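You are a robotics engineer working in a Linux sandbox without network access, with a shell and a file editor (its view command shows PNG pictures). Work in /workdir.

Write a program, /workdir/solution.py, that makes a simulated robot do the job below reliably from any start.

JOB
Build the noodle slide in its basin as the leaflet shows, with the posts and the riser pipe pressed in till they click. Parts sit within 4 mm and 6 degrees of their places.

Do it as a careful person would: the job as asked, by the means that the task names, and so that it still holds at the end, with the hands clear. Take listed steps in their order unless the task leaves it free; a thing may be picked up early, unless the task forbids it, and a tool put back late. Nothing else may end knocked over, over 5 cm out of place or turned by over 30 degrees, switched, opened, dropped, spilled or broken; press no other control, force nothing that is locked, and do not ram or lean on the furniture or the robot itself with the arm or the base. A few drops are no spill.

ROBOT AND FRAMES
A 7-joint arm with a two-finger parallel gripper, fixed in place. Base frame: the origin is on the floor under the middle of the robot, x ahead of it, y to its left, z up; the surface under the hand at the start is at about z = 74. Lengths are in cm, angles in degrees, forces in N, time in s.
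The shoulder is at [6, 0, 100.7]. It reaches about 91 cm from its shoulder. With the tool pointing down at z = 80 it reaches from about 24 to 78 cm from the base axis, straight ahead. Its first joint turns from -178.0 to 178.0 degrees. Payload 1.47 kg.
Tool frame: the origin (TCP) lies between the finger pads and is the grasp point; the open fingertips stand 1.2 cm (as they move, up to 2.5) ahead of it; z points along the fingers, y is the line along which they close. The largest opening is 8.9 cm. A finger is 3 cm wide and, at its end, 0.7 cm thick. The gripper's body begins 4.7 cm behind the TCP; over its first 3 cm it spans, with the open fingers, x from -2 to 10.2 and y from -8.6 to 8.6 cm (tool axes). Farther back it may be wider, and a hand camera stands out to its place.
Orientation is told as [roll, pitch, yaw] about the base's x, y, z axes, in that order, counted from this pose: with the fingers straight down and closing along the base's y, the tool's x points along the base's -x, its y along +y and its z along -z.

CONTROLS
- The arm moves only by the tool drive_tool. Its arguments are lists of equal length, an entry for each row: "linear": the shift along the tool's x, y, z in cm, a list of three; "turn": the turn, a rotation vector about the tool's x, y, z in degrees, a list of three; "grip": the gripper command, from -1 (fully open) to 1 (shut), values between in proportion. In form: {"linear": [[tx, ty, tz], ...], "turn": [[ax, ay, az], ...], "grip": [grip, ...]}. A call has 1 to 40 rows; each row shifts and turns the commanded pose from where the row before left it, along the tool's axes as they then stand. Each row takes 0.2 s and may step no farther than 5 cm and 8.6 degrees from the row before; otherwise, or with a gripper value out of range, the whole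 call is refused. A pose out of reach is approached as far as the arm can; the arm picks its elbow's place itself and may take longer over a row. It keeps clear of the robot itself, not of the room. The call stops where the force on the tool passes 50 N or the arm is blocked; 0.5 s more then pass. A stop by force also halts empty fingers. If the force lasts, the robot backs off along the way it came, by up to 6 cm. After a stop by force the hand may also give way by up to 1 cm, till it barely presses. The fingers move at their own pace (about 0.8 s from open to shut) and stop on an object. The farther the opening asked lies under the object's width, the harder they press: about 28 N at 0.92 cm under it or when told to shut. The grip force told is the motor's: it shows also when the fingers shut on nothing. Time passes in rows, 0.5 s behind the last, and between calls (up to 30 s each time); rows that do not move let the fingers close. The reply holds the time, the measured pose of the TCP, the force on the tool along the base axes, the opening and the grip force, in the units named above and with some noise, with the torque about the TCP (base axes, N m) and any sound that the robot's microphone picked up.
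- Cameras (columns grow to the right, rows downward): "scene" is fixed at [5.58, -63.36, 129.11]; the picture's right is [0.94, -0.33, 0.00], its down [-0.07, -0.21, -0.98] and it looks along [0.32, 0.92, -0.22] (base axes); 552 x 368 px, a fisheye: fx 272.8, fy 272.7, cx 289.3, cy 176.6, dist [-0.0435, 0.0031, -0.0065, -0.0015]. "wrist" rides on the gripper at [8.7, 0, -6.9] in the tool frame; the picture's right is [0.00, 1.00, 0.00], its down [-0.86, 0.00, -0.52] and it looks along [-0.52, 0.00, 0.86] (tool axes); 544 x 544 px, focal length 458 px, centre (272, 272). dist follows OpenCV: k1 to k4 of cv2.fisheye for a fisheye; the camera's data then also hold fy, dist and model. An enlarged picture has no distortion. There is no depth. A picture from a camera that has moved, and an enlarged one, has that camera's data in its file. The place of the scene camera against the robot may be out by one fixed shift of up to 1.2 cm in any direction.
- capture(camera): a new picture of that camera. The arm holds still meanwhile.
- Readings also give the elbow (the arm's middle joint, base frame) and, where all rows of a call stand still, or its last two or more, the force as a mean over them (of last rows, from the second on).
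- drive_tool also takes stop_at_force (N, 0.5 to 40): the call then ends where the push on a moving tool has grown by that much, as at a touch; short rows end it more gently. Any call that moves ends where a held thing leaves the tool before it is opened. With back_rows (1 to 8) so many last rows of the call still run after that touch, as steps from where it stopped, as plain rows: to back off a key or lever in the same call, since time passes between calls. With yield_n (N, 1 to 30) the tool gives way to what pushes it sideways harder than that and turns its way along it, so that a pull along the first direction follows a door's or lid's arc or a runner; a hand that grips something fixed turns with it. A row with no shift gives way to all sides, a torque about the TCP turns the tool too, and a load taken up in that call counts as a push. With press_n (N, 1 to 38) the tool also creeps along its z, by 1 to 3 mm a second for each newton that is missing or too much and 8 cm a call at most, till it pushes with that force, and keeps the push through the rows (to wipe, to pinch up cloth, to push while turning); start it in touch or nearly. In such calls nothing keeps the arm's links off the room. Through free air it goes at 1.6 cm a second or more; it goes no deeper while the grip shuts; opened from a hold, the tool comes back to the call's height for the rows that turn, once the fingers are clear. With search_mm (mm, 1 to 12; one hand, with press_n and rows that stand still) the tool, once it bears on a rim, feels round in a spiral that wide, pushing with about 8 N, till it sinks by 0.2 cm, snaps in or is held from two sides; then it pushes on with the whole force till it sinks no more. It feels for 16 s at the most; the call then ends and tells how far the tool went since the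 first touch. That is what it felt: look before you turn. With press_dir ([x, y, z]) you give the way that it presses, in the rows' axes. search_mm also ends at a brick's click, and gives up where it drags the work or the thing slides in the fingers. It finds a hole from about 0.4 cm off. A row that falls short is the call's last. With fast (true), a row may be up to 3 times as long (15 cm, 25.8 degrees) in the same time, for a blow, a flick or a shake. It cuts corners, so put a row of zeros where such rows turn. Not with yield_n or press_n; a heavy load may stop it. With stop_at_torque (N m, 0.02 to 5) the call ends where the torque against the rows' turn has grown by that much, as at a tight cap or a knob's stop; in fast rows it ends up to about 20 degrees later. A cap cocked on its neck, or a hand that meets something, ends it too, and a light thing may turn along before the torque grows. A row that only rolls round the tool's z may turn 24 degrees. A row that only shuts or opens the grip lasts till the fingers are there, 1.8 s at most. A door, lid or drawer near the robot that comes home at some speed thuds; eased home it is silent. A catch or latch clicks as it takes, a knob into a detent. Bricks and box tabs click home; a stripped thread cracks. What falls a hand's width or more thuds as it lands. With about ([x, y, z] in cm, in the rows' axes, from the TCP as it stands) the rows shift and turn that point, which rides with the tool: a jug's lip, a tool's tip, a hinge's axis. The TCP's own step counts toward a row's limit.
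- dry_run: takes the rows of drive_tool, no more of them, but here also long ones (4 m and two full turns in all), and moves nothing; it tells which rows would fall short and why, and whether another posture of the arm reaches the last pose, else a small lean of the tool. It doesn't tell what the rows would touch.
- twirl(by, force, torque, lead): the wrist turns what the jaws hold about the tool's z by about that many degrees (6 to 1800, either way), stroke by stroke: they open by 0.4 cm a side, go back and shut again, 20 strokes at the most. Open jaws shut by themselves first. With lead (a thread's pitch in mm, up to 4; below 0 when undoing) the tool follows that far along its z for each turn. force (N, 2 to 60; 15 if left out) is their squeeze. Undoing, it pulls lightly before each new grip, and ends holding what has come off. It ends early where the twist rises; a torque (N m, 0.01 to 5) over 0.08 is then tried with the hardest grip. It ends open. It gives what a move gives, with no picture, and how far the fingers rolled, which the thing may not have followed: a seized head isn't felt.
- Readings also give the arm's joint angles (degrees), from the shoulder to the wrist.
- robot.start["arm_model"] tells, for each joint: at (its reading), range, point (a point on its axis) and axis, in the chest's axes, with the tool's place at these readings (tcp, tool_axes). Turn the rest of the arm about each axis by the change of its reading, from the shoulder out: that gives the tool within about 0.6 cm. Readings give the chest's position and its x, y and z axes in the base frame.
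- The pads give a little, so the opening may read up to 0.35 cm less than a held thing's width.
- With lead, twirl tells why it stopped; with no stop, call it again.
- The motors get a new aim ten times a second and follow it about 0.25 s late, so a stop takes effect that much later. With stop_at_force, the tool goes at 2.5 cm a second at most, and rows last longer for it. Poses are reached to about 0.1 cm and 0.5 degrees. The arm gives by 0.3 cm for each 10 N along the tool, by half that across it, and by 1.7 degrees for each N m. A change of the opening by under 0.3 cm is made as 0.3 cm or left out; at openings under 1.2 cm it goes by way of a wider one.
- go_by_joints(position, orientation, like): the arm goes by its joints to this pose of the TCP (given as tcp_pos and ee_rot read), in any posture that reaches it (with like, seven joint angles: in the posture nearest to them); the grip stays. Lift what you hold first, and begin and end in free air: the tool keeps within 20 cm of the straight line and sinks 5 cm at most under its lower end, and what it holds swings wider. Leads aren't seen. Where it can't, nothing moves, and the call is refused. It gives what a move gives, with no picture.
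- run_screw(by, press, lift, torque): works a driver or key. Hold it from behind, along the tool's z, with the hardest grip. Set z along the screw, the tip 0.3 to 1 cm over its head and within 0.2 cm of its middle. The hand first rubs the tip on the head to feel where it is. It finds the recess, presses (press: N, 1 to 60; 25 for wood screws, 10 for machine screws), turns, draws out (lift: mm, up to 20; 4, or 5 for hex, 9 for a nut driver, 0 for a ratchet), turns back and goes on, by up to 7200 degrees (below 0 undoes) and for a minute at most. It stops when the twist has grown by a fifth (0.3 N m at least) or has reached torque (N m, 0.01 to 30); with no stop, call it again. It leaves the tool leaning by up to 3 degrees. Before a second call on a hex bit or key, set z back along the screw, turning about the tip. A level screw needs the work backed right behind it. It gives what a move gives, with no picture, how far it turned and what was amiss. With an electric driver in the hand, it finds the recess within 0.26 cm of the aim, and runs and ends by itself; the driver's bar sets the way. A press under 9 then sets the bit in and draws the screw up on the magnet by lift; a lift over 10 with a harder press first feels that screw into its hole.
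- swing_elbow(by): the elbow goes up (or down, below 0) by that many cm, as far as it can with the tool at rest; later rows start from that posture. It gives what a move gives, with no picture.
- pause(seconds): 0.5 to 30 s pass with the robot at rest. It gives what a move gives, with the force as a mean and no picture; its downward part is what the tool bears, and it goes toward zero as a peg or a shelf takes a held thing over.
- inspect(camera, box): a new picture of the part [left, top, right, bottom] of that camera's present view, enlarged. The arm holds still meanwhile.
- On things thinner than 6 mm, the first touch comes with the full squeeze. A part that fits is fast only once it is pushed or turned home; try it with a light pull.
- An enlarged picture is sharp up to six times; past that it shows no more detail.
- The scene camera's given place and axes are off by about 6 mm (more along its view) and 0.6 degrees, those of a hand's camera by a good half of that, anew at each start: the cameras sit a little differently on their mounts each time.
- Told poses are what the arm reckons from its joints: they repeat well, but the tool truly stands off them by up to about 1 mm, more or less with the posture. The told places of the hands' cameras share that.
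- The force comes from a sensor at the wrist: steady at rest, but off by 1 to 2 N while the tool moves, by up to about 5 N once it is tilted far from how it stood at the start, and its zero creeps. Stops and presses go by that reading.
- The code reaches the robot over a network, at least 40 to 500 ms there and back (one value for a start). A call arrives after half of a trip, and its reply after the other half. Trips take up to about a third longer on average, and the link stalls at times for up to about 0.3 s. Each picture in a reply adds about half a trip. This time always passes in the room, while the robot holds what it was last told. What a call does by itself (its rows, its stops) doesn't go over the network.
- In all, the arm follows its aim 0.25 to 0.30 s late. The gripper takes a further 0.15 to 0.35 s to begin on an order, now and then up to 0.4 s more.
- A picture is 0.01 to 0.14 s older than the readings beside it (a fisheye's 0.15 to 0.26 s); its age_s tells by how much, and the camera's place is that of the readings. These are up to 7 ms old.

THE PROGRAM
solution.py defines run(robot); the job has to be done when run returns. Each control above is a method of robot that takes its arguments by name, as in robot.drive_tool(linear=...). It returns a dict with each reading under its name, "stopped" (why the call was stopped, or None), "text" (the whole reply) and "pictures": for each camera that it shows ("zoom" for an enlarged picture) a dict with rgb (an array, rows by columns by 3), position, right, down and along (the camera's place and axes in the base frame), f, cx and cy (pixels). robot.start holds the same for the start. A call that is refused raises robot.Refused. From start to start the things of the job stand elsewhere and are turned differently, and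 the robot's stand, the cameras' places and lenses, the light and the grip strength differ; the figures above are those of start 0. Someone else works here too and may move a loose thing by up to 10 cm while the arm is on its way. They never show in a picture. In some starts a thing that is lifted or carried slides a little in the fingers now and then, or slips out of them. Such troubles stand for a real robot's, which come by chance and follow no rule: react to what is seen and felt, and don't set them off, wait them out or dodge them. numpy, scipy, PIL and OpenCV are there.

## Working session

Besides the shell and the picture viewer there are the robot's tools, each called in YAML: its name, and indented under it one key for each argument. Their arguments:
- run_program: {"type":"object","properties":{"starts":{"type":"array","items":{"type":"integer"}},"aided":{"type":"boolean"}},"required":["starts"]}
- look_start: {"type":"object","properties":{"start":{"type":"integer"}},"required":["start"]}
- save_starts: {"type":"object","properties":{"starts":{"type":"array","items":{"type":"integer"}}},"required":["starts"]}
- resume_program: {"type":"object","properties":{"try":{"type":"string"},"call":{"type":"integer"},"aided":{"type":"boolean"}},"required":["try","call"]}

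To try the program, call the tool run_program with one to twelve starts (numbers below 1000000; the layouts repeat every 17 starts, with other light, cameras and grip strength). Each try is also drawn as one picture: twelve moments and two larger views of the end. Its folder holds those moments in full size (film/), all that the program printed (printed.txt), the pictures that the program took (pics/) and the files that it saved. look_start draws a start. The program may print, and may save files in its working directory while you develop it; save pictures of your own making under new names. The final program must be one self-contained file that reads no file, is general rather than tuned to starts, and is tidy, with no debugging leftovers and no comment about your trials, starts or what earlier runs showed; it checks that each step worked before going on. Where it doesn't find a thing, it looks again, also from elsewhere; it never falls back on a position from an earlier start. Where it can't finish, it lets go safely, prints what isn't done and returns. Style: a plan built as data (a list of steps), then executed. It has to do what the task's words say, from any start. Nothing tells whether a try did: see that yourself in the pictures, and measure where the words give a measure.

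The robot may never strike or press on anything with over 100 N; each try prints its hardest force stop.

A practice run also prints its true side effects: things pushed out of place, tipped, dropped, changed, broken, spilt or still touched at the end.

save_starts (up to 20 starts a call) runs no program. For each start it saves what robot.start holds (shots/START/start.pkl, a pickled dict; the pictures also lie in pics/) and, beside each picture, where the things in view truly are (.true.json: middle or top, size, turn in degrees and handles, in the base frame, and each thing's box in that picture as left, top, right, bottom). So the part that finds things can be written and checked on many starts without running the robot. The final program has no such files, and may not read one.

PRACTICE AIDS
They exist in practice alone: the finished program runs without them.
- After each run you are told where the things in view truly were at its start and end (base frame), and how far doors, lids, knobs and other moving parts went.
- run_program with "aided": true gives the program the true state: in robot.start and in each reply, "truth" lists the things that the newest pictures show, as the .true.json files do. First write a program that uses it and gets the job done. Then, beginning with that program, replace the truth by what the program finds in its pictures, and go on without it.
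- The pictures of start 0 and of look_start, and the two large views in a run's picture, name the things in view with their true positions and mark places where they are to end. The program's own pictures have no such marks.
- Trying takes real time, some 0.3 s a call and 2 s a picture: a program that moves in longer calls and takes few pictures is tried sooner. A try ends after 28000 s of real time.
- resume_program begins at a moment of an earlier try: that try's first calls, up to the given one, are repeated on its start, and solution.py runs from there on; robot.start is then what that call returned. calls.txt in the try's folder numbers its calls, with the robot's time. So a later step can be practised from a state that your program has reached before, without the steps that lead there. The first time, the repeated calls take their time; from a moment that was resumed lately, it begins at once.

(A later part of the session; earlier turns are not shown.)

```bash
cd /workdir && cat src/f_planner.py
```

```text
# ---------------------------------------------------------------- room to move

DOWN = np.diag([1.0, -1, -1, 1])
MARGINS = (0, 0.25, 0.5, 1, 2, 3)
CROWDING = np.array([np.inf, 9, 4, 1.6, 0.6, 0.2, 0])
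GAPS = {0.4: 2.2, 0.7: 0.8, 1.2: 0, 1.7: 0.1}
WIDE_OPEN = 8.8
CRUISE = TABLE + 9
DETOUR = 6


@lru_cache(None)
def hand_points(opening):
    """Points all over the hand in tool axes, the foremost first."""
    boxes, found = hand_boxes(opening), []
    for box, step in zip(boxes, 3 * [0.5] + len(boxes) * [1.2]):
        lines = [np.linspace(a, b, int(np.ceil((b - a) / step)) + 1) for a, b in zip(box[:3], box[3:])]
        grid = np.stack(np.meshgrid(*lines), -1).reshape(-1, 1, 3)
        buried = ((grid > boxes[:, :3] + 0.01) & (grid < boxes[:, 3:] - 0.01)).all(2).any(1)
        found.append(grid[~buried & (grid[:, 0, 1] >= 0), 0])
    points = np.concatenate(found + [half * [1, -1, 1] for half in found])
    return points[np.argsort(-points[:, 2])]


def in_the_way(points, opening, margin):
    """Whether the hand, coming along its z, meets any of these points in tool axes."""
    boxes, (x, y, z) = hand_boxes(opening), points.T[..., None]
    return ((x > boxes[:, 0] - margin) & (x < boxes[:, 3] + margin) & (abs(y) > boxes[:, 1] - margin)
            & (abs(y) < boxes[:, 4] + margin) & (z < boxes[:, 5] + margin)).any()


class Terrain:
    """The heights of all that stands on the table, widened by each of the margins.

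    Whatever is above it can go straight up without touching anything.
    """
    CELL, CORNER, SIZE = 0.25, np.array([-20, -90]), np.array([520, 760])

    def __init__(self, things, arm, margins=MARGINS):
        self.arm, heights = arm, np.zeros(self.SIZE, np.float32)
        for thing in things:
            points = apply(thing.pose, np.r_[thing.shape.points, thing.shape.corners])
            np.maximum.at(heights.reshape(-1), self.cells(points), (points[:, 2] - TABLE).astype(np.float32))
        heights = cv2.morphologyEx(heights, cv2.MORPH_CLOSE, np.ones((3, 3)))
        foot = np.unravel_index(self.cells(arm.shoulder), self.SIZE)
        cv2.circle(heights, (int(foot[1]), int(foot[0])), int(7 / self.CELL), arm.shoulder[2] - TABLE, -1)
        self.layers = []
        for margin in margins:
            disc = cv2.getStructuringElement(cv2.MORPH_ELLIPSE, 2 * (2 * int(margin / self.CELL) + 1,))
            raised = heights + (heights > 1.2) * np.float32(0.6 * margin)
            self.layers.append(cv2.dilate(raised, disc).ravel() + TABLE + 0.12)

    def cells(self, points):
        index = np.clip(((points[..., :2] - self.CORNER) / self.CELL).astype(int), 0, self.SIZE - 1)
        return index[..., 0] * self.SIZE[1] + index[..., 1]

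    def above(self, points):
        """For each set of points, how many of the margins it keeps."""
        cells = self.cells(points)
        return sum((points[..., 2] > layer[cells]).all(-1) for layer in self.layers)

    def room(self, poses, points):
        """For each pose, how many of the margins these points keep."""
        room = np.full(len(poses), len(MARGINS))
        for some in np.array_split(points, len(points) // 300 + 1):
            alive = np.flatnonzero(room)
            placed = some @ poses[alive, :3, :3].transpose(0, 2, 1) + poses[alive, None, :3, 3]
            room[alive] = np.minimum(room[alive], self.above(placed))
        return room

    def room_for_arm(self, joints):
        """For each posture, how many of the margins the forearm and the wrist keep."""
        spine = self.arm.spine(joints)
        belly = lathe([(1.2, -5.9), (2.6, -5.5), (4, -4.6), (5.4, -2.6)])[:, :-1:2].reshape(-1, 3)
        return self.above((spine[:, :, None] + belly).reshape(len(joints), spine.shape[1] * len(belly), 3))


# ---------------------------------------------------------------- ways to hold the things

@dataclass
class Hold:
    """A line on a part that the pads can bear on, and spots on it to put between them.

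    The pads close along the frame's y.
    """
    width: float
    line: tuple
    spots: list
    cost: float = 0.0
    frame: np.ndarray = field(default_factory=pose)


def round_hold(width, low, high, *heights, radius=0.0, cost=0.0):
    return Hold(width, ((0, radius, low), (0, radius, high)), [(0, radius, z) for z in heights], cost)


def rod_hold(width, length):
    heights = [0.9, 1.6] + [length / 2 - 1.5] * (length > 8)
    return round_hold(width, 0.2, length - 0.2, *heights, *(length - height for height in heights))


def chute_holds(half, feet, rim):
    """Across the rim, also rolled with one pad on the belly; and, for a chute that has tipped, by a wall or a foot."""
    def lengthwise(width, middle, x, roll, cost):
        frame = about(Y, 4 * (roll != 0)) @ about(X, roll)
        ends = [apply(frame, np.array(middle)) + (at, 0, rim - 0.07 * at - 0.2) for at in (-half, half, x)]
        return Hold(width, ends[:2], ends[2:], cost, frame)

    holds = []
    for x, roll in product((0, -2, 2, -4.3, 4.3), (0, -18, 18, -32, 32)):
        far, low = 2.4 * np.cos(np.radians(roll)), 2.4 * abs(np.sin(np.radians(roll)))
        holds.append(lengthwise(2.4 + far, (0, np.sign(roll) * (far - 2.4) / 2, -low), x, roll,
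                                0.2 * abs(x) + 0.15 * abs(roll)))
    ends = (1.6 - half, half - 1.6)
    holds += [lengthwise(4.8, (0, 0, 0), x, 0, 6) for x in ends]
    holds += [lengthwise(0.45, (0, -side * 2.19, 0.2), x, 20 * side, 9 + 4 * (x in ends))
              for x in (0, -4.3, 4.3, *ends) for side in (-1, 1)]
    for x, turn in product((-feet, feet), (90, 60, 120)):
        across = 0.6 * spin(Z, turn)[:, 0]
        holds.append(Hold(2.86, ((x, 0, 0.7) - across, (x, 0, 0.7) + across), [(x, 0, 0.7)], 6, about(Z, turn)))
    return holds


HOLDS = {
    "strainer": [round_hold(0.6, 2.9, 4.4, 3.85, radius=4.2), round_hold(6.44, 0, 1.05, 0.2, -0.3, cost=5)],
    "screen": [round_hold(5.54, 0, 3.6, 2.4, 2.9), round_hold(0.85, 0, 3.6, 2.6, radius=2.35, cost=2)],
    "pump": [round_hold(2.5, 5.45, 7.3, 6.65), round_hold(4.74, 0.2, 5.2, 4.7, 3.0)],
    "dish": [round_hold(4.5, 1.4, 3.2, 2.3, 1.6), round_hold(1.05, 1.4, 3.2, 2.5, radius=1.72, cost=4)],
    "short post": [rod_hold(2.0, 5.5), Hold(5.5, ((0, -0.8, 2.75), (0, 0.8, 2.75)), [(0, 0, 2.75)], 2, about(X, 90))],
    "medium post": [rod_hold(2.0, 10.5)],
    "tall post": [rod_hold(2.0, 15.0)],
    "riser": [rod_hold(1.6, 16.8)],
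    "long chute": chute_holds(11.27, 5.5, 4.69),
    "short chute": chute_holds(8.0, 3.4, 4.55),
    "spout": [round_hold(2.6, 0, 3.4, 2.2), Hold(1.6, ((1.3, 0, 2.7), (4.9, 0, 2.7)), [(3.2, 0, 2.7)], 3),
              Hold(6.25, ((1.83, 0, 0.5), (1.83, 0, 3.4)), [(1.83, 0, 2.7), (1.83, 0, 1.6)], 4, about(Z, 90)),
              Hold(3.6, ((0, -1.1, 1.8), (0, 1.1, 1.8)), [(0, 0, 1.8)], 4, about(X, 90))],
}
PAD_SPOTS = [(0, 0.8), (0, 1.5), (0.95, 0.55), (-0.95, 0.55)]
TIP_SPOTS = {"riser": [(1.1, 0.4), (-1.1, 0.4)], "short post": [(0, 0.3), (1.1, 0.2), (-1.1, 0.2)]}


@dataclass
class Grip:
    """The tool's pose in the axes of the part that it holds."""
    tool: np.ndarray
    width: float
    cost: float = 0.0


@lru_cache
def grips(kind):
    found, pad_spots = [], PAD_SPOTS + TIP_SPOTS.get(kind, [])
    for hold in HOLDS[kind]:
        line, tip = np.linspace(*hold.line, 100), fingertip(hold.width)
        for spot, side, lean, (aside, depth) in product(hold.spots, (0, 180), range(-180, 180, 15), pad_spots):
            if kind in ROUND and (side and not hold.spots[0][1] or lean and hold.frame[2, 1]):
                continue
            tool = pose(spot) @ hold.frame @ about(Z, side) @ about(Y, lean) @ DOWN @ shift(-aside, 0, depth - tip)
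            x, _, z = apply(inv(tool), line).T
            bearing = ((abs(x) < 1.5) & (z < tip) & (z > tip - 4)).mean() * norm(line[-1] - line[0])
            ends_unseen = kind in CHUTES and x.max() > 7.3
            if bearing > 0.7 and not in_the_way(apply(inv(tool), SHAPES[kind].cloud), hold.width, -0.16):
                shallow = 0.3 * (depth < 1) + 3 * (depth < 0.35)
                cost = hold.cost + 3 / min(bearing, 3) + abs(aside) + shallow + 3 * ends_unseen
                found.append(Grip(tool, hold.width, cost))
    return found


@dataclass
class Stance:
    """Where the hand takes or leaves a part, what speaks against it, and how far it opens there.

    The hand comes straight down, but for the last bit, the slide, which goes along its own z.
    """
    cost: float = np.inf
    tool: np.ndarray = None
    opening: float = 0.0
    slide: float = 0.0


@dataclass
class Transfer:
    """One move of a part: the grip, the stance to take it in, and the place where it is to go."""
    cost: float
    grip: Grip
    stance: Stance
    place: np.ndarray


def between(corners, steps):
    """Postures on straight lines through the corners, the first left out, no farther apart than these steps."""
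    return np.concatenate([np.linspace(a, b, int(np.ceil(max(abs(b - a) / steps))) + 1)[1:]
                           for a, b in zip(corners, corners[1:])])


def costs_of(options):
    return np.array([option.cost for option in options])


class Planner:
    """Chooses grips, viewpoints and paths that are in reach and clear of the known things."""

    def __init__(self, arm, world, camera):
        self.arm, self.world, self.camera, self.failed = arm, world, camera, []

    def terrain(self, without=None):
        return Terrain(self.world.others(without), self.arm)

    def posture_costs(self, tools, around):
        """What speaks against the arm's posture for each pose of the tool."""
        lean = np.degrees(np.arccos(np.clip(-tools[:, 2, 2], -1, 1)))
        tried = np.flatnonzero((lean < 68) & (abs(tools[:, 2, 1]) < 0.88))
        joints = self.arm.inverse(tools[tried])
        tried, joints = (part[np.isfinite(joints).all(1)] for part in (tried, joints))
        rises = (abs(self.arm.inverse(shift(z=8) @ tools[tried]) - joints) < 45).all(1)
        costs, joints, tried = np.full(len(tools), np.inf), joints[rises], tried[rises]
        costs[tried] = (CROWDING[around.room_for_arm(joints)] + (lean[tried] / 40) ** 2 + 8 * tools[tried, 2, 1] ** 2
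                        + (joints[:, 4] / 80) ** 2 + (joints[:, 6] / 170) ** 4)
        return costs + 5 * self.failures(tools)

    def failures(self, tools):
        """For each pose of the tool, how often one like it has led to trouble."""
        gaps = abs(tools[:, None] - np.reshape(self.failed, (-1, 4, 4)))
        return (gaps < np.array([0.4, 0.4, 0.4, 1.5])).all((2, 3)).sum(1)

    def stances(self, kind, place, choices, around):
        """For each grip, the best way for the hand to stand when a part of this kind is at this place."""
        if kind in ROUND:
            axis = place[:3, 2]
            place = pose(place[:3, 3]) @ about(Z, heading(axis)) @ about(Y, angle(axis, Z))
        spins = np.array([about(Z, turn) for turn in range(0, 360 if kind in ROUND else 1, 15)])
        tools = (place @ spins @ np.array([grip.tool for grip in choices])[:, None]).reshape(-1, 4, 4)
        widths = np.repeat([grip.width for grip in choices], len(spins))
        costs, best = self.posture_costs(tools, around), [Stance() for _ in choices]
        itself, cloud = Terrain([Thing(kind, place)], self.arm, (0,)), apply(place, SHAPES[kind].cloud)
        for width in set(widths):
            alike = np.flatnonzero((widths == width) & np.isfinite(costs))
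            alike = alike[around.room(tools[alike], hand_points(width)) > 0]
            for gap, tight in GAPS.items():
                opening = min(width + 2 * gap, WIDE_OPEN)
                points = hand_points(opening)
                slides = np.where(itself.room(tools[alike], points) > 0, 0, 3.5)
                entries = tools[alike].copy()
                entries[:, :3, 3] -= slides[:, None] * entries[:, :3, 2]
                room, under = around.room(tools[alike], points), slides > 0
                room[under] = np.minimum(room[under], around.room(entries[under], points))
                room[under] *= itself.room(entries[under], points) > 0
                under &= room > 0
                room[under] *= np.isfinite(self.posture_costs(entries[under], around))
                for index, slide, cost in zip(alike, slides, costs[alike] + CROWDING[room] + tight + slides):
                    if cost < best[index // len(spins)].cost and not (
                            slide and in_the_way(apply(inv(tools[index]), cloud), opening, 0.12)):
                        best[index // len(spins)] = Stance(cost, tools[index], opening, slide)
        return best

    def allows(self, tool, opening, around):
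        """Whether the hand can stand here."""
        room = around.room(tool[None], hand_points(round(opening, 1)))[0]
        return room and np.isfinite(self.posture_costs(tool[None], around)[0])

    def viewpoint(self, target, distance, near, leans=(0, 15, 30, 45)):
        """A pose of the hand, like the given one if it can be, from which the camera sees the target."""
        back = pose(-apply(self.camera, Z * distance))
        poses = np.array([pose(target) @ about(Z, yaw + heading(near[:3, 0])) @ about(Y, -lean) @ DOWN @ back
                          for yaw in range(0, 360, 20) for lean in leans])
        joints, terrain = self.arm.inverse(poses), self.terrain()
        reached = np.isfinite(joints).all(1)
        poses, joints = poses[reached], joints[reached]
        room = np.minimum(terrain.room(poses, hand_points(WIDE_OPEN)), terrain.room_for_arm(joints))
        sight = terrain.above(poses[:, None, :3, 3] + apply(self.camera, np.outer(np.arange(0, distance - 6, 0.5), Z))
                              @ poses[:, :3, :3].transpose(0, 2, 1))
        costs = [apart(near, T)[1] + 15 * (len(MARGINS) - clear) if free >= 5 else np.inf
                 for T, free, clear in zip(poses, room, sight)] + 90 * self.failures(poses)
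        return poses[np.argmin(costs)] if np.isfinite(costs).any() else None

    def overhead(self, tool, points, terrain):
        """The first pose straight over this one at which these points are well clear, and the joints for it."""
        column = np.array([shift(z=rise) @ tool for rise in np.arange(0, 32, 1.5)])
        joints = self.arm.inverse(column)
        column = column[np.logical_and.accumulate(np.r_[True, (abs(np.diff(joints, axis=0)) < 15).all(1)])]
        lowest = column[:, 2, 3] + (points @ tool[2, :3]).min()
        best = np.argmax(np.minimum(terrain.room(column, points), 5) + np.minimum(lowest - CRUISE, 0) / 3)
        return column[best], joints[best]

    def route(self, start, end, points, terrain):
        """Postures that lead from one to another by straight moves of the joints, hoisted as far as need be."""
        routes = []
        for hoist in (0, 3, 6, 12, 20, 30, 40):
            corners = [start, *(joints - hoist * np.eye(7)[1] for joints in (start, end)), end]
            joints = between(corners, 2.5)
            poses = self.arm.forward(joints)[0]
            room = np.minimum(terrain.room(poses, points), terrain.room_for_arm(joints))
            lowest = poses[:, 2, 3] + (poses[:, 2, :3] @ points.T).min(1)
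            across = room[len(between(corners[:2], 2.5)):]
            merit = across.min(initial=5), room.min(initial=5), lowest.min(initial=CRUISE - 2) // 1
            routes.append((*merit, -hoist, corners))
            if merit == (5, 5, CRUISE - 2):
                break
        room, *_, corners = max(routes, key=lambda route: route[:4])
        return between(corners, np.array([60, 45, 60, 60, 90, 70, 120])) if room >= 2 else None

    def free_spots(self, part, around):
        """The two most open spots of the table within easy reach."""
        bare = (around.layers[0] < TABLE + 0.2).reshape(Terrain.SIZE).astype(np.uint8)
        spots = np.array([spot for spot in product(*map(np.arange, *self.world.spread, (2, 2)))
                          if self.world.over_table(spot, max(part.shape.radius + 3, 9))
                          and 30 < norm(spot - self.arm.shoulder[:2]) < 62])
        gaps = cv2.distanceTransform(bare, cv2.DIST_L2, 5).ravel()[around.cells(spots)]
        first = spots[gaps.argmax()]
        return first, spots[(gaps * (norm(spots - first, axis=1) > 15)).argmax()]

    def resting_places(self, part, around):
        """Poses in which the part could be put down on free table, and would stay."""
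        turns = rest_turns(part.kind)
        if part.kind == "short post":
            turns.append(about(Y, 180))
        elif part.kind in RODS:
            turns.pop(0)
        else:
            turns = [turn for turn in turns if turn[2, 2] > min(part.pose[2, 2], 0.9) - 0.1]
        places = [shift(*spot, TABLE) @ about(Z, yaw) @ part.shape.resting(turn)
                  for spot in self.free_spots(part, around) for turn in turns
                  for yaw in range(0, 1 if part.kind in ROUND and abs(turn[2, 2]) > 0.9 else 360, 45)]
        lifted = np.array([shift(z=2) @ place for place in places])
        return [place for place, room in zip(places, around.room(lifted, part.shape.cloud)) if room >= 5]

    def parking(self, part, tool):
        """A pose of the tool that brings the held part, leaning as it does now, onto free table."""
        around = self.terrain(part)
        places = np.array([shift(*spot, TABLE) @ part.shape.resting(about(Z, yaw) @ pose(turn=part.pose[:3, :3]))
                           for spot in self.free_spots(part, around) for yaw in range(0, 360, 30)])
        tools, lifted = places @ inv(part.pose) @ tool, shift(z=2) @ places
        points = np.r_[part.shape.cloud, apply(inv(part.pose) @ tool, hand_points(WIDE_OPEN))]
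        costs = self.posture_costs(tools, around) + CROWDING[around.room(lifted, points)]
        return tools[costs.argmin()] if np.isfinite(costs).any() else None

    def takings(self, part, around):
        """For each grip, the best stance to take the part in; one with ends alike may be taken by either."""
        starts = [part.pose] if part.sure or part.tilt < 30 else [part.pose, part.end_for_end]
        return [min(stances, key=lambda stance: stance.cost)
                for stances in zip(*(self.stances(part.kind, start, grips(part.kind), around) for start in starts))]

    def transfer(self, part, goal, around=None):
        """The first move of the best way to bring the part to the goal, by resting places where one grip won't do.

        With no goal, any resting place will do.
        """
        choices, around = grips(part.kind), around or self.terrain(part)
        taken, own = self.takings(part, around), costs_of(choices)
        places, onward = [goal], np.full((1, len(choices)), np.inf)
        if goal is not None:
            onward[0] = costs_of(self.stances(part.kind, goal, choices, around))
        if (costs_of(taken) + own + onward).min() > 2 * DETOUR and np.isfinite(costs_of(taken)).any():
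            places += self.resting_places(part, around)
            there = np.reshape([costs_of(self.stances(part.kind, place, choices, around)) for place in places[1:]],
                               (-1, len(choices)))
            for _ in range(3):
                from_there = 0 if goal is None else (there + own + onward.min(0)).min(1, keepdims=True)
                onward = np.r_[onward[:1], there + DETOUR + from_there]
        costs = costs_of(taken) + own + onward
        place, grip = np.unravel_index(costs.argmin(), costs.shape)
        return Transfer(costs.min(), choices[grip], taken[grip], places[place])

    def blockers(self, part, goal, loose):
        """Those of the loose things that stand in the way of the move that would be best without them all."""
        bare = Terrain([thing for thing in self.world.others(part) if thing not in loose], self.arm)
        way = self.transfer(part, goal, bare)
        if not np.isfinite(way.cost):
            return []
        ends = [way.stance] + (self.stances(part.kind, goal, [way.grip], bare) if way.place is goal else [])
        return [other for other in loose if other is not part
                and not all(self.allows(end.tool, end.opening, Terrain([other], self.arm)) for end in ends)]

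    def behind(self, part, way):
        """Poses in which the tips of the shut fingers stand just behind the part, to push it this way."""
        cloud, tools = part.cloud, []
        cloud = cloud[abs((cloud - part.middle) @ np.cross(Z, way)) < 0.7]
        along = (cloud - part.middle) @ way
        rear = part.middle + along.min() * way
        rear[2] = max(cloud[along < along.min() + 1, 2].max() - 0.8, TABLE + 0.5)
        tilts = [pose()] + [about(axis, tilt) for axis in (X, Y) for tilt in (-45, -25, 25, 45)]
        for yaw, tilt in product(range(0, 360, 45), tilts):
            turn = about(Z, heading(way) + yaw) @ tilt @ DOWN
            lowest = np.sign(-turn[2, :3].round(3)) * (1.6, 0.72, fingertip(0))
            tools += [pose(rear - gap * way) @ turn @ pose(-lowest) for gap in (1.3, 2.2)]
        tools = np.array(tools)
        return tools[Terrain([part], self.arm, (0.25,)).room(tools, hand_points(0)) > 0]

    def nudge(self, part):
        """For a part that no grip gets at: where the shut fingers begin and end a push that brings it into the open."""
        around, best = self.terrain(part), (np.inf, None, None)
        for yaw in range(0, 360, 30):
            way = spin(Z, part.bearing + yaw)[:, 0]
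            tools, costs, rubbing = self.behind(part, way), 0, 0
            for far in range(15):
                there, moved = pose(far * way) @ tools, Thing(part.kind, pose(max(far - 1, 0) * way) @ part.pose)
                costs = np.maximum(costs, CROWDING[around.room(there, hand_points(0))]
                                   + 3 * self.posture_costs(there, around))
                rubbing = max(rubbing, (around.above((moved.cloud + 0.4 * Z)[:, None]) == 0).mean())
                if costs.min(initial=np.inf) >= best[0] or rubbing > 0.06 or not self.world.over_table(moved.middle, 8):
                    break
                if far in (6, 10, 14):
                    total = costs.min() + 100 * rubbing + costs_of(self.takings(moved, around)).min()
                    if total < best[0]:
                        best = total, tools[costs.argmin()], there[costs.argmin()]
        return best[1:]
```

```bash
cd /workdir && cat src/h_builder.py
```

```text
# ---------------------------------------------------------------- doing the steps

SURVEY = [(38, -28, 18), (64, -28, 30), (66, 0, 36), (66, 28, 36),
          (62, 54, 32), (38, 54, 20), (38, 26, 15), (38, 0, 15)]
ATTEMPTS = 14
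TOUCH, LIGHT_PUSH, FIRM_PUSHES = 4, 10, (22, 30, 37)


class Builder:
    """Finds, takes, fits and checks the parts."""

    def __init__(self, robot):
        self.hand, self.arm, self.world = Hand(robot), Arm(robot.start), World()
        first = View(robot.start["pictures"]["wrist"], self.hand.pose, self.hand.opening, self.world.optics)
        self.planner = Planner(self.arm, self.world, inv(self.hand.pose) @ first.told)
        self.held, self.done, self.stance = None, {}, Stance(opening=WIDE_OPEN)
        self.survey_turns = cycle((0, 70, -70))

    @property
    def basin(self):
        return self.world.one("basin")

    def loose(self):
        return [thing for thing in self.world.things if thing.kind not in FIXTURES and thing not in self.done.values()]

    def exposed(self):
        """The done steps whose parts merely sit in their seats, with nothing fitted into them since."""
        return [step for step in self.done if not step.clicks and not any(
            later.number > step.number and (later.place == step.place)[:2, 3].all() for later in self.done)]

    # ------------------------------------------------------------ getting about

    def unfold(self):
        """Leaves the start's posture for the one that the planner works with."""
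        here = self.hand.pose
        self.hand.follow([shift(z=max(0, TABLE + 34 - here[2, 3])) @ here])
        ahead = heading(here[:3, 3] - self.arm.shoulder)
        for reach, height in ((42, 36), (46, 40), (38, 42)):
            goal = pose(self.arm.shoulder * [1, 1, 0]) @ about(Z, ahead) @ shift(reach, 0, TABLE + height) @ DOWN
            if self.hand.repose(goal, self.arm.inverse(goal)[0]):
                return
        raise Trouble("the arm does not unfold")

    def swing(self, joints, halvings=3):
        """Goes to a posture, by halves where the robot finds no way for the whole; tells whether it got there."""
        hand, goal = self.hand, self.arm.forward(joints)[0][0]
        if hand.repose(goal, joints):
            return True
        if not halvings:
            return hand.follow([goal], 2) and apart(hand.pose, goal)[0] < 1
        return self.swing((hand.joints + joints) / 2, halvings - 1) and self.swing(joints, halvings - 1)

    def travel(self, goal, all_the_way=False):
        """Brings the hand to a place straight over the goal, or on to the goal itself."""
        hand, planner = self.hand, self.planner
        points, terrain = hand_points(round(hand.opening, 1)), planner.terrain(self.held)
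        if self.held:
            points = np.r_[points, apply(self.held.local, self.held.shape.cloud)]
        clear = planner.overhead(hand.pose, points, terrain)[0]
        if clear[2, 3] > hand.pose[2, 3]:
            hand.follow([clear])
        end = planner.overhead(goal, points, terrain)[1]
        route = planner.route(hand.joints, end, points, terrain) if np.isfinite(end).all() else None
        if route is None or not all(map(self.swing, route)):
            planner.failed.append(goal)
            raise Trouble("there is no clear way")
        log("posture", hand.joints, end, when=abs(hand.joints - end)[3:].max() > 8)
        if all_the_way:
            hand.move([goal])

    def back_off(self, rise):
        """Opens the hand as its stance allows, and leaves the way it came."""
        hand = self.hand
        hand.open_to(self.stance.opening)
        out = hand.pose @ shift(z=-self.stance.slide)
        self.stance = Stance(opening=self.stance.opening)
        hand.follow([out, shift(z=rise) @ out], 1.2)

    # ------------------------------------------------------------ looking

    def look(self):
        return self.hand.picture(self.world.optics)

    def look_at(self, target, distance, near, **options):
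        for farther in (0, 6, 14):
            viewpoint = self.planner.viewpoint(target, distance + farther, near, **options)
            if viewpoint is not None:
                self.travel(viewpoint, True)
                return self.look()
        raise Trouble("there is no place to look from")

    def facing(self, target, turn=0):
        return about(Z, heading(target - self.arm.shoulder) + turn) @ DOWN

    def look_around(self, target, distance):
        return [self.look_at(target, distance, self.facing(target, turn)) for turn in (-90, 0, 90)]

    def survey(self):
        views, turn = [], next(self.survey_turns)
        for x, y, lean in SURVEY:
            near = about(Z, heading(np.array([x, y]) - self.arm.shoulder[:2]) / 2 + turn) @ DOWN
            views.append(self.look_at(np.array([x, y, TABLE]), 52, near, leans=(lean,)))
        return views

    def find_everything(self):
        """Surveys the table, learns the camera from the basin, and finds the other things."""
        world, views = self.world, []
        self.unfold()
        while self.basin is None:
            if len(views) >= 3 * len(SURVEY):
                raise Trouble("the basin is not to be seen")
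            views += self.survey()
            world.balance_white(views)
            world.find(views, ["basin"])
        middle = self.basin.middle
        views.append(self.look_at(middle + (28, 0, 8), 52, self.facing(middle), leans=(50, 60)))
        world.find(views, ["leaflet"])
        close = [self.look_at(middle, 38, self.facing(middle, turn), leans=(lean,))
                 for turn, lean in ((-100, 9), (0, -4), (100, 9))]
        world.balance_white(close)
        world.calibrate(views[-2:-1] + close)
        world.measure_table(views)
        world.find(views + close, world.missing())
        log("missing", world.missing(), world.optics.mount, world.table)
        if world.missing():
            self.search()
        world.note_spread()

    def take_stock(self, views):
        """Finds the missing things in these views, and notes which of the known ones have moved."""
        world = self.world
        world.find(views, world.missing(), np.inf)
        missing = world.missing()
        world.review(views, [thing for kind in FIXTURES for thing in world.all(kind)] + self.loose())
        self.check(views, self.exposed())
        if world.missing() != missing:
            world.find(views, world.missing(), np.inf)
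        for view in views: dev_picture(self, view)

    def search(self):
        """Looks for what is missing: round where it was last seen, all over the table, in the rack and the basin."""
        world = self.world
        self.hand.open_to(WIDE_OPEN)
        for count, spot in enumerate(world.lost[:2]):
            if world.missing() or not count:
                self.take_stock(self.look_around(np.r_[spot[:2], TABLE + 2], 48))
        if world.missing():
            self.take_stock(self.survey())
        for holder in world.all("rack") + [self.basin]:
            if world.missing():
                self.take_stock(self.look_around(holder.middle, 36))
        world.lost.clear()
        log("searched", world.missing())

    def sight(self, part):
        """Takes a close look at a part and its neighbours; from two sides, if it doesn't stand upright."""
        stance = min(self.planner.takings(part, self.planner.terrain(part)), key=lambda stance: stance.cost)
        near = self.facing(part.middle) if stance.tool is None else stance.tool
        aside = -70 * np.sign(wrap(heading(near[:3, 0]) - heading(part.middle - self.arm.shoulder)) + 1e-6)
        views = [self.look_at(part.middle, 22 + 1.1 * part.shape.radius, about(Z, turn) @ near)
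                 for turn in ((aside, 0) if part.tilt > 4 else (0,))]
        seen = self.world.update(part, views)
        if not seen and part in self.world.things:
            self.world.forget(part)
        self.world.review(views, [*self.world.all("rack"), *(thing for thing in self.loose() if thing is not part)])
        for view in views: dev_picture(self, view)
        if self.world.lost:
            raise Trouble("things are not where they were")

    def sight_held(self, view):
        """Finds how the part sits in the fingers."""
        part, world = self.held, self.world
        pinch = self.hand.pose @ shift(z=fingertip(self.hand.opening) - 1)
        moved, proof = world.refit(part, [view], (0.25, 0.08, 0.3, 0.7, 3, 1), (0.5,), pinch)
        if proof.score < CONVINCING:
            log("held poor", proof)
            for turn in (0, -20, 20, -40, 40):
                swung = Thing(part.kind, pinch @ about(Y, turn) @ inv(pinch) @ part.pose)
                swung = fit(swung, [view], world.others(part), (1, 0.2, 1, 4, 12, 6), (1.5, 0.5), pinch)
                rival = evidence(swung, [view], world.others(part))
                if rival.score > proof.score + 0.06 and rival.edges > proof.edges + 0.06:
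                    moved, proof = swung, rival
        log("held", untwist(inv(pinch) @ moved.pose @ inv(part.pose) @ pinch), proof, truth=moved)
        if proof.seen > 0.3 and proof.score < 0.3:
            dev_picture(self, view)
            raise Trouble(f"the {part.kind} is not seen in the fingers")
        part.move_to(moved.pose)

    def sight_seat(self, view, step):
        """The pose in which the step's part is to end, from how the basin and the part's support stand now."""
        world, basin = self.world, self.basin
        if evidence(basin, [view], world.others(basin)).seen:
            moved, proof = world.refit(basin, [view], (0.5, 0.5, 0, 0, 0, 2), (1.0, 0.4))
            log("basin", untwist(inv(basin.pose) @ moved.pose)[[0, 1, 5]], proof, truth=moved)
            if proof.seen > 0.15 and proof.score < 0.25:
                world.lost.append(basin.middle)
                raise Trouble("the basin is not where it was")
            basin.move_to(moved.pose)
        place = basin.pose @ step.place
        for support in world.all(step.support):
            moved, proof = world.refit(support, [view], (0.2, 0.2, 0, 0.7, 0.7, 0), (0.4,))
            top = support.shape.high * Z
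            log("support", apply(moved.pose, top) - apply(support.pose, top), proof, truth=moved)
            if proof.score > BELIEVABLE:
                place = pose(apply(moved.pose, top) - apply(support.pose, top)) @ place
        return place

    def check(self, views, steps):
        """Takes those steps as undone whose parts these views show out of place."""
        for step in steps:
            part = self.done[step]
            before = evidence(part, views, self.world.others(part))
            if before.seen < 0.4:
                continue
            moved, proof = self.world.refit(part, views, (0.5, 0.5, 0.15 * len(views), 4, 4, 4))
            log("check", part.kind, untwist(inv(part.pose) @ moved.pose), before, proof, truth=part)
            if proof.score < 0.25:
                self.world.forget(self.done.pop(step))
            elif proof.score > before.score + 0.08 and not same_pose(moved, part, 0.42, 6):
                self.done.pop(step).move_to(moved.pose)

    # ------------------------------------------------------------ handling

    def take(self, part, way):
        """Comes down on the part, makes sure that it is still there, grips it and lifts it."""
        hand, tool, back = self.hand, way.stance.tool, shift(z=-way.stance.slide)
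        hand.open_to(way.stance.opening)
        self.stance = Stance(opening=way.stance.opening)
        self.travel(tool @ back)
        tips = apply(tool @ back, hand_points(way.stance.opening)[:100])[:, 2].min()
        over = shift(z=max(part.cloud[:, 2].max() + 1.5 - tips, 0))
        self.planner.failed.append(tool)
        hand.move([over @ tool @ back], 1, stop_at_force=TOUCH + 1)
        view, was = self.look(), Thing(part.kind, part.pose)
        self.world.update(part, [view])
        dev_picture(self, view)
        if part not in self.world.things or not same_pose(part, was, 0.6, 6):
            self.planner.failed.pop()
            raise Trouble(f"the {part.kind} is not where it was")
        tool = part.pose @ inv(was.pose) @ tool
        hand.move([over @ tool @ back, tool @ back], 0.4, stop_at_force=TOUCH)
        self.stance = way.stance
        if way.stance.slide:
            hand.move([tool], 0.3, stop_at_force=TOUCH)
        hand.settle(tool)
        hand.open_to(0)
        log("gripped", part.kind, way.grip.width, hand.reading["text"])
        if hand.empty or abs(hand.opening - way.grip.width) > 0.5:
            raise Trouble(f"the fingers missed the {part.kind}")
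        self.planner.failed.pop()
        self.stance = Stance(opening=way.stance.opening)
        self.held, part.on, part.local = part, hand, inv(hand.pose) @ tool @ inv(way.grip.tool)
        hand.move([shift(z=3.5) @ hand.pose], 0.8)

    def nudge(self, part, start, end):
        """Pushes the part along with the shut fingers, to be found and taken anew."""
        hand = self.hand
        hand.open_to(0)
        self.stance = Stance()
        self.planner.failed.append(start)
        self.travel(start)
        hand.move([shift(z=3) @ start], 1, stop_at_force=TOUCH + 1)
        hand.move([start], 0.3, stop_at_force=TOUCH - 1)
        hand.follow([end], 0.3, stop_at_force=TOUCH - 1)
        log("NUDGE", part.kind, (end - start)[:3, 3], (hand.pose - start)[:3, 3], hand.reading["text"])
        part.move_to(hand.pose @ inv(start) @ part.pose)
        self.world.forget(part)
        self.back_off(5.5)

    def aligned(self, place, like):
        """The tool's pose that brings the held part to the place; a round part turns as little as it can."""
        part = self.held
        if part.kind in ROUND:
            turn = (like @ part.local)[:3, :3]
            place = pose(place[:3, 3], Rotation.align_vectors([place[:3, 2]], [turn[:, 2]])[0].as_matrix() @ turn)
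        return place @ inv(part.local)

    def line_up(self, tool, place, step):
        """Brings the held part to just over its place, by two looks; gives the tool's pose for the part in place."""
        hand, planner, planned = self.hand, self.planner, tool
        over = shift(z=0.8 + (step.depth if step else 0))
        for _ in range(2):
            view = self.look()
            if step:
                place = self.sight_seat(view, step)
            self.sight_held(view)
            dev_picture(self, view)
            tool = self.aligned(place, tool)
            if apart(tool, planned)[1] > 8 and not planner.allows(tool, hand.opening + 0.8, planner.terrain(self.held)):
                raise Trouble(f"the {self.held.kind} has turned too far in the fingers")
            level = shift(z=max(hand.pose[2, 3] - tool[2, 3], over[2, 3]))
            hand.move([level @ tool, over @ tool], 0.5, stop_at_force=TOUCH + 1)
        hand.settle(over @ tool)
        return tool

    def seat(self, tool, step):
        """Lowers the held part into its seat, feeling for it if need be; tells whether it went all the way in."""
        hand = self.hand
        hand.follow([shift(z=-0.7) @ tool], 0.13, stop_at_force=TOUCH)
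        log("lowered", (hand.pose - tool)[:3, 3], hand.reading["text"])
        if hand.pose[2, 3] - tool[2, 3] > (0.6 if step.clicks else 0.3):
            hand.press(FIRM_PUSHES[0] if step.clicks else LIGHT_PUSH, search_mm=4)
            log("searched", (hand.pose - tool)[:3, 3], hand.reading["text"])
        return -0.62 - step.clicks < hand.pose[2, 3] - tool[2, 3] < (0.6 if step.clicks else 0.36)

    def click_in(self, clicks):
        """Presses the held rod till there is one more click than so many; tells whether it came."""
        hand = self.hand
        for force in FIRM_PUSHES:
            if hand.clicks == clicks:
                hand.press(force)
                log("pressed", force, hand.pose[2, 3], hand.reading["text"])
        return hand.clicks > clicks

    def let_go(self, place, on=None):
        part, self.held = self.held, None
        part.on = on
        part.move_to(place)
        self.back_off(5.5)

    def put(self, way, step):
        """Carries the held part to its seat or, with no step, to its resting place, and leaves it there."""
        hand, part = self.hand, self.held
        stance = self.planner.stances(part.kind, way.place, [way.grip], self.planner.terrain(part))[0]
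        if stance.tool is None:
            raise Trouble(f"there is no room to put the {part.kind} down")
        tool, clicks = stance.tool, hand.clicks
        self.travel(tool)
        if step is None:
            tool = self.line_up(tool, way.place, step)
            if hand.follow([shift(z=-1) @ tool], 0.13, stop_at_force=TOUCH - 1):
                self.planner.failed.append(tool)
                raise Trouble(f"nothing is felt under the {part.kind}")
            log("laid", (hand.pose - tool)[:3, 3], hand.reading["text"])
            self.stance = stance
            return self.let_go(tool @ part.local)
        for _ in range(3):
            tool = self.line_up(tool, way.place, step)
            if self.seat(tool, step) or hand.clicks > clicks:
                break
            hand.move([shift(z=step.depth + 3) @ tool], 0.5)
        else:
            raise Trouble(f"the {part.kind} does not go into its seat")
        fast = not step.clicks or self.click_in(clicks)
        self.stance = stance
        self.let_go(self.basin.pose @ step.place, self.basin)
        if not fast:
            if not part.sure:
                part.move_to(part.end_for_end)
            part.sure = not part.sure
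            raise Trouble(f"the {part.kind} does not click")
        self.done[step], view = part, self.look()
        if not step.clicks:
            self.check([view], [step])
        dev_picture(self, view)

    def set_down(self):
        """Lays what the hand holds on free table, just as it hangs, to be found and taken anew."""
        hand, part = self.hand, self.held
        tool = self.planner.parking(part, hand.pose)
        if tool is not None:
            self.travel(shift(z=5) @ tool)
        hand.follow([shift(z=TABLE - hand.pose[2, 3]) @ hand.pose], 0.3, stop_at_force=TOUCH)
        self.stance = Stance(opening=min(hand.opening + 3, WIDE_OPEN))
        self.let_go(part.pose)
        self.world.forget(part)

    def recover(self):
        """Gets the hand empty and clear after any trouble."""
        hand = self.hand
        try:
            hand.call("pause", seconds=1.5)
            if self.held and not hand.empty:
                hand.follow([shift(z=5) @ hand.pose], 0.8)
                self.set_down()
        except Trouble:
            hand.call("pause", seconds=1.5)
        if self.held and not hand.empty:
            hand.follow([shift(z=TABLE - hand.pose[2, 3]) @ hand.pose], 0.3, stop_at_force=TOUCH)
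        if self.held:
            self.world.forget(self.held)
        self.held = None
        self.back_off(np.clip(TABLE + 22 - hand.pose[2, 3], 2, 16))

    # ------------------------------------------------------------ following the plan

    def choose(self, kind):
        """The loose part of this kind that is easiest to take; one that lies in the basin comes first."""
        parts = [thing for thing in self.loose() if thing.kind == kind]
        if not parts:
            raise Trouble(f"no {kind} is to be seen")
        rim, into_basin = self.basin.shape.high[:2], inv(self.basin.pose)
        parts = [part for part in parts if (abs(apply(into_basin, part.middle)[:2]) < rim).all()] or parts
        return parts[0] if len(parts) == 1 else min(
            parts, key=lambda part: costs_of(self.planner.takings(part, self.planner.terrain(part))).min())

    def make_room(self, part, goal):
        """Pushes a part that no grip gets at into the open, or moves a loose thing out of the hand's way."""
        planner = self.planner
        if not np.isfinite(costs_of(planner.takings(part, planner.terrain(part)))).any():
            start, end = planner.nudge(part)
            if start is not None:
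                return self.nudge(part, start, end)
        for other in planner.blockers(part, goal, self.loose()):
            self.sight(other)
            way = planner.transfer(other, None)
            if np.isfinite(way.cost):
                self.take(other, way)
                return self.put(way, None)
        self.world.forget(part)
        raise Trouble(f"there is no way to take the {part.kind}")

    def advance(self, step):
        """Brings a part to the step's place, or one move nearer to it."""
        if self.world.lost or all(thing.kind != step.kind for thing in self.loose()):
            return self.search()
        part, goal = self.choose(step.kind), self.basin.pose @ step.place
        self.sight(part)
        if not step.clicks and same_pose(part, Thing(part.kind, goal), 0.3, 4):
            self.done[step], part.on, part.local = part, self.basin, step.place
            return
        way = self.planner.transfer(part, goal)
        if not np.isfinite(way.cost):
            return self.make_room(part, goal)
        log("STEP", step.kind, way.cost, way.grip.width, round(angle(-way.stance.tool[:3, 2], Z)), "goal" if way.place is goal else f"stage {angle(way.place[:3, 2], Z):.0f}")
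        self.take(part, way)
        self.put(way, step if way.place is goal else None)

    def follow(self, plan):
        """Does the steps in their order, and again those that turn out undone, till a last look finds all in place."""
        attempts = Counter()
        while True:
            step = next((step for step in plan if step not in self.done), None)
            attempts[step] += 1
            if attempts[step] > ATTEMPTS:
                raise Trouble("too many attempts")
            try:
                if step:
                    self.advance(step)
                else:
                    views = self.look_around(self.basin.middle + 6 * Z, 46)
                    self.world.update(self.basin, views)
                    self.check(views, self.exposed())
                    for view in views: dev_picture(self, view)
                    if len(self.done) == len(plan):
                        return
            except Trouble as trouble:
                print(f"Trying again: {trouble}.")
                log("TROUBLE", str(trouble), self.hand.reading["text"])
                self.recover()
```

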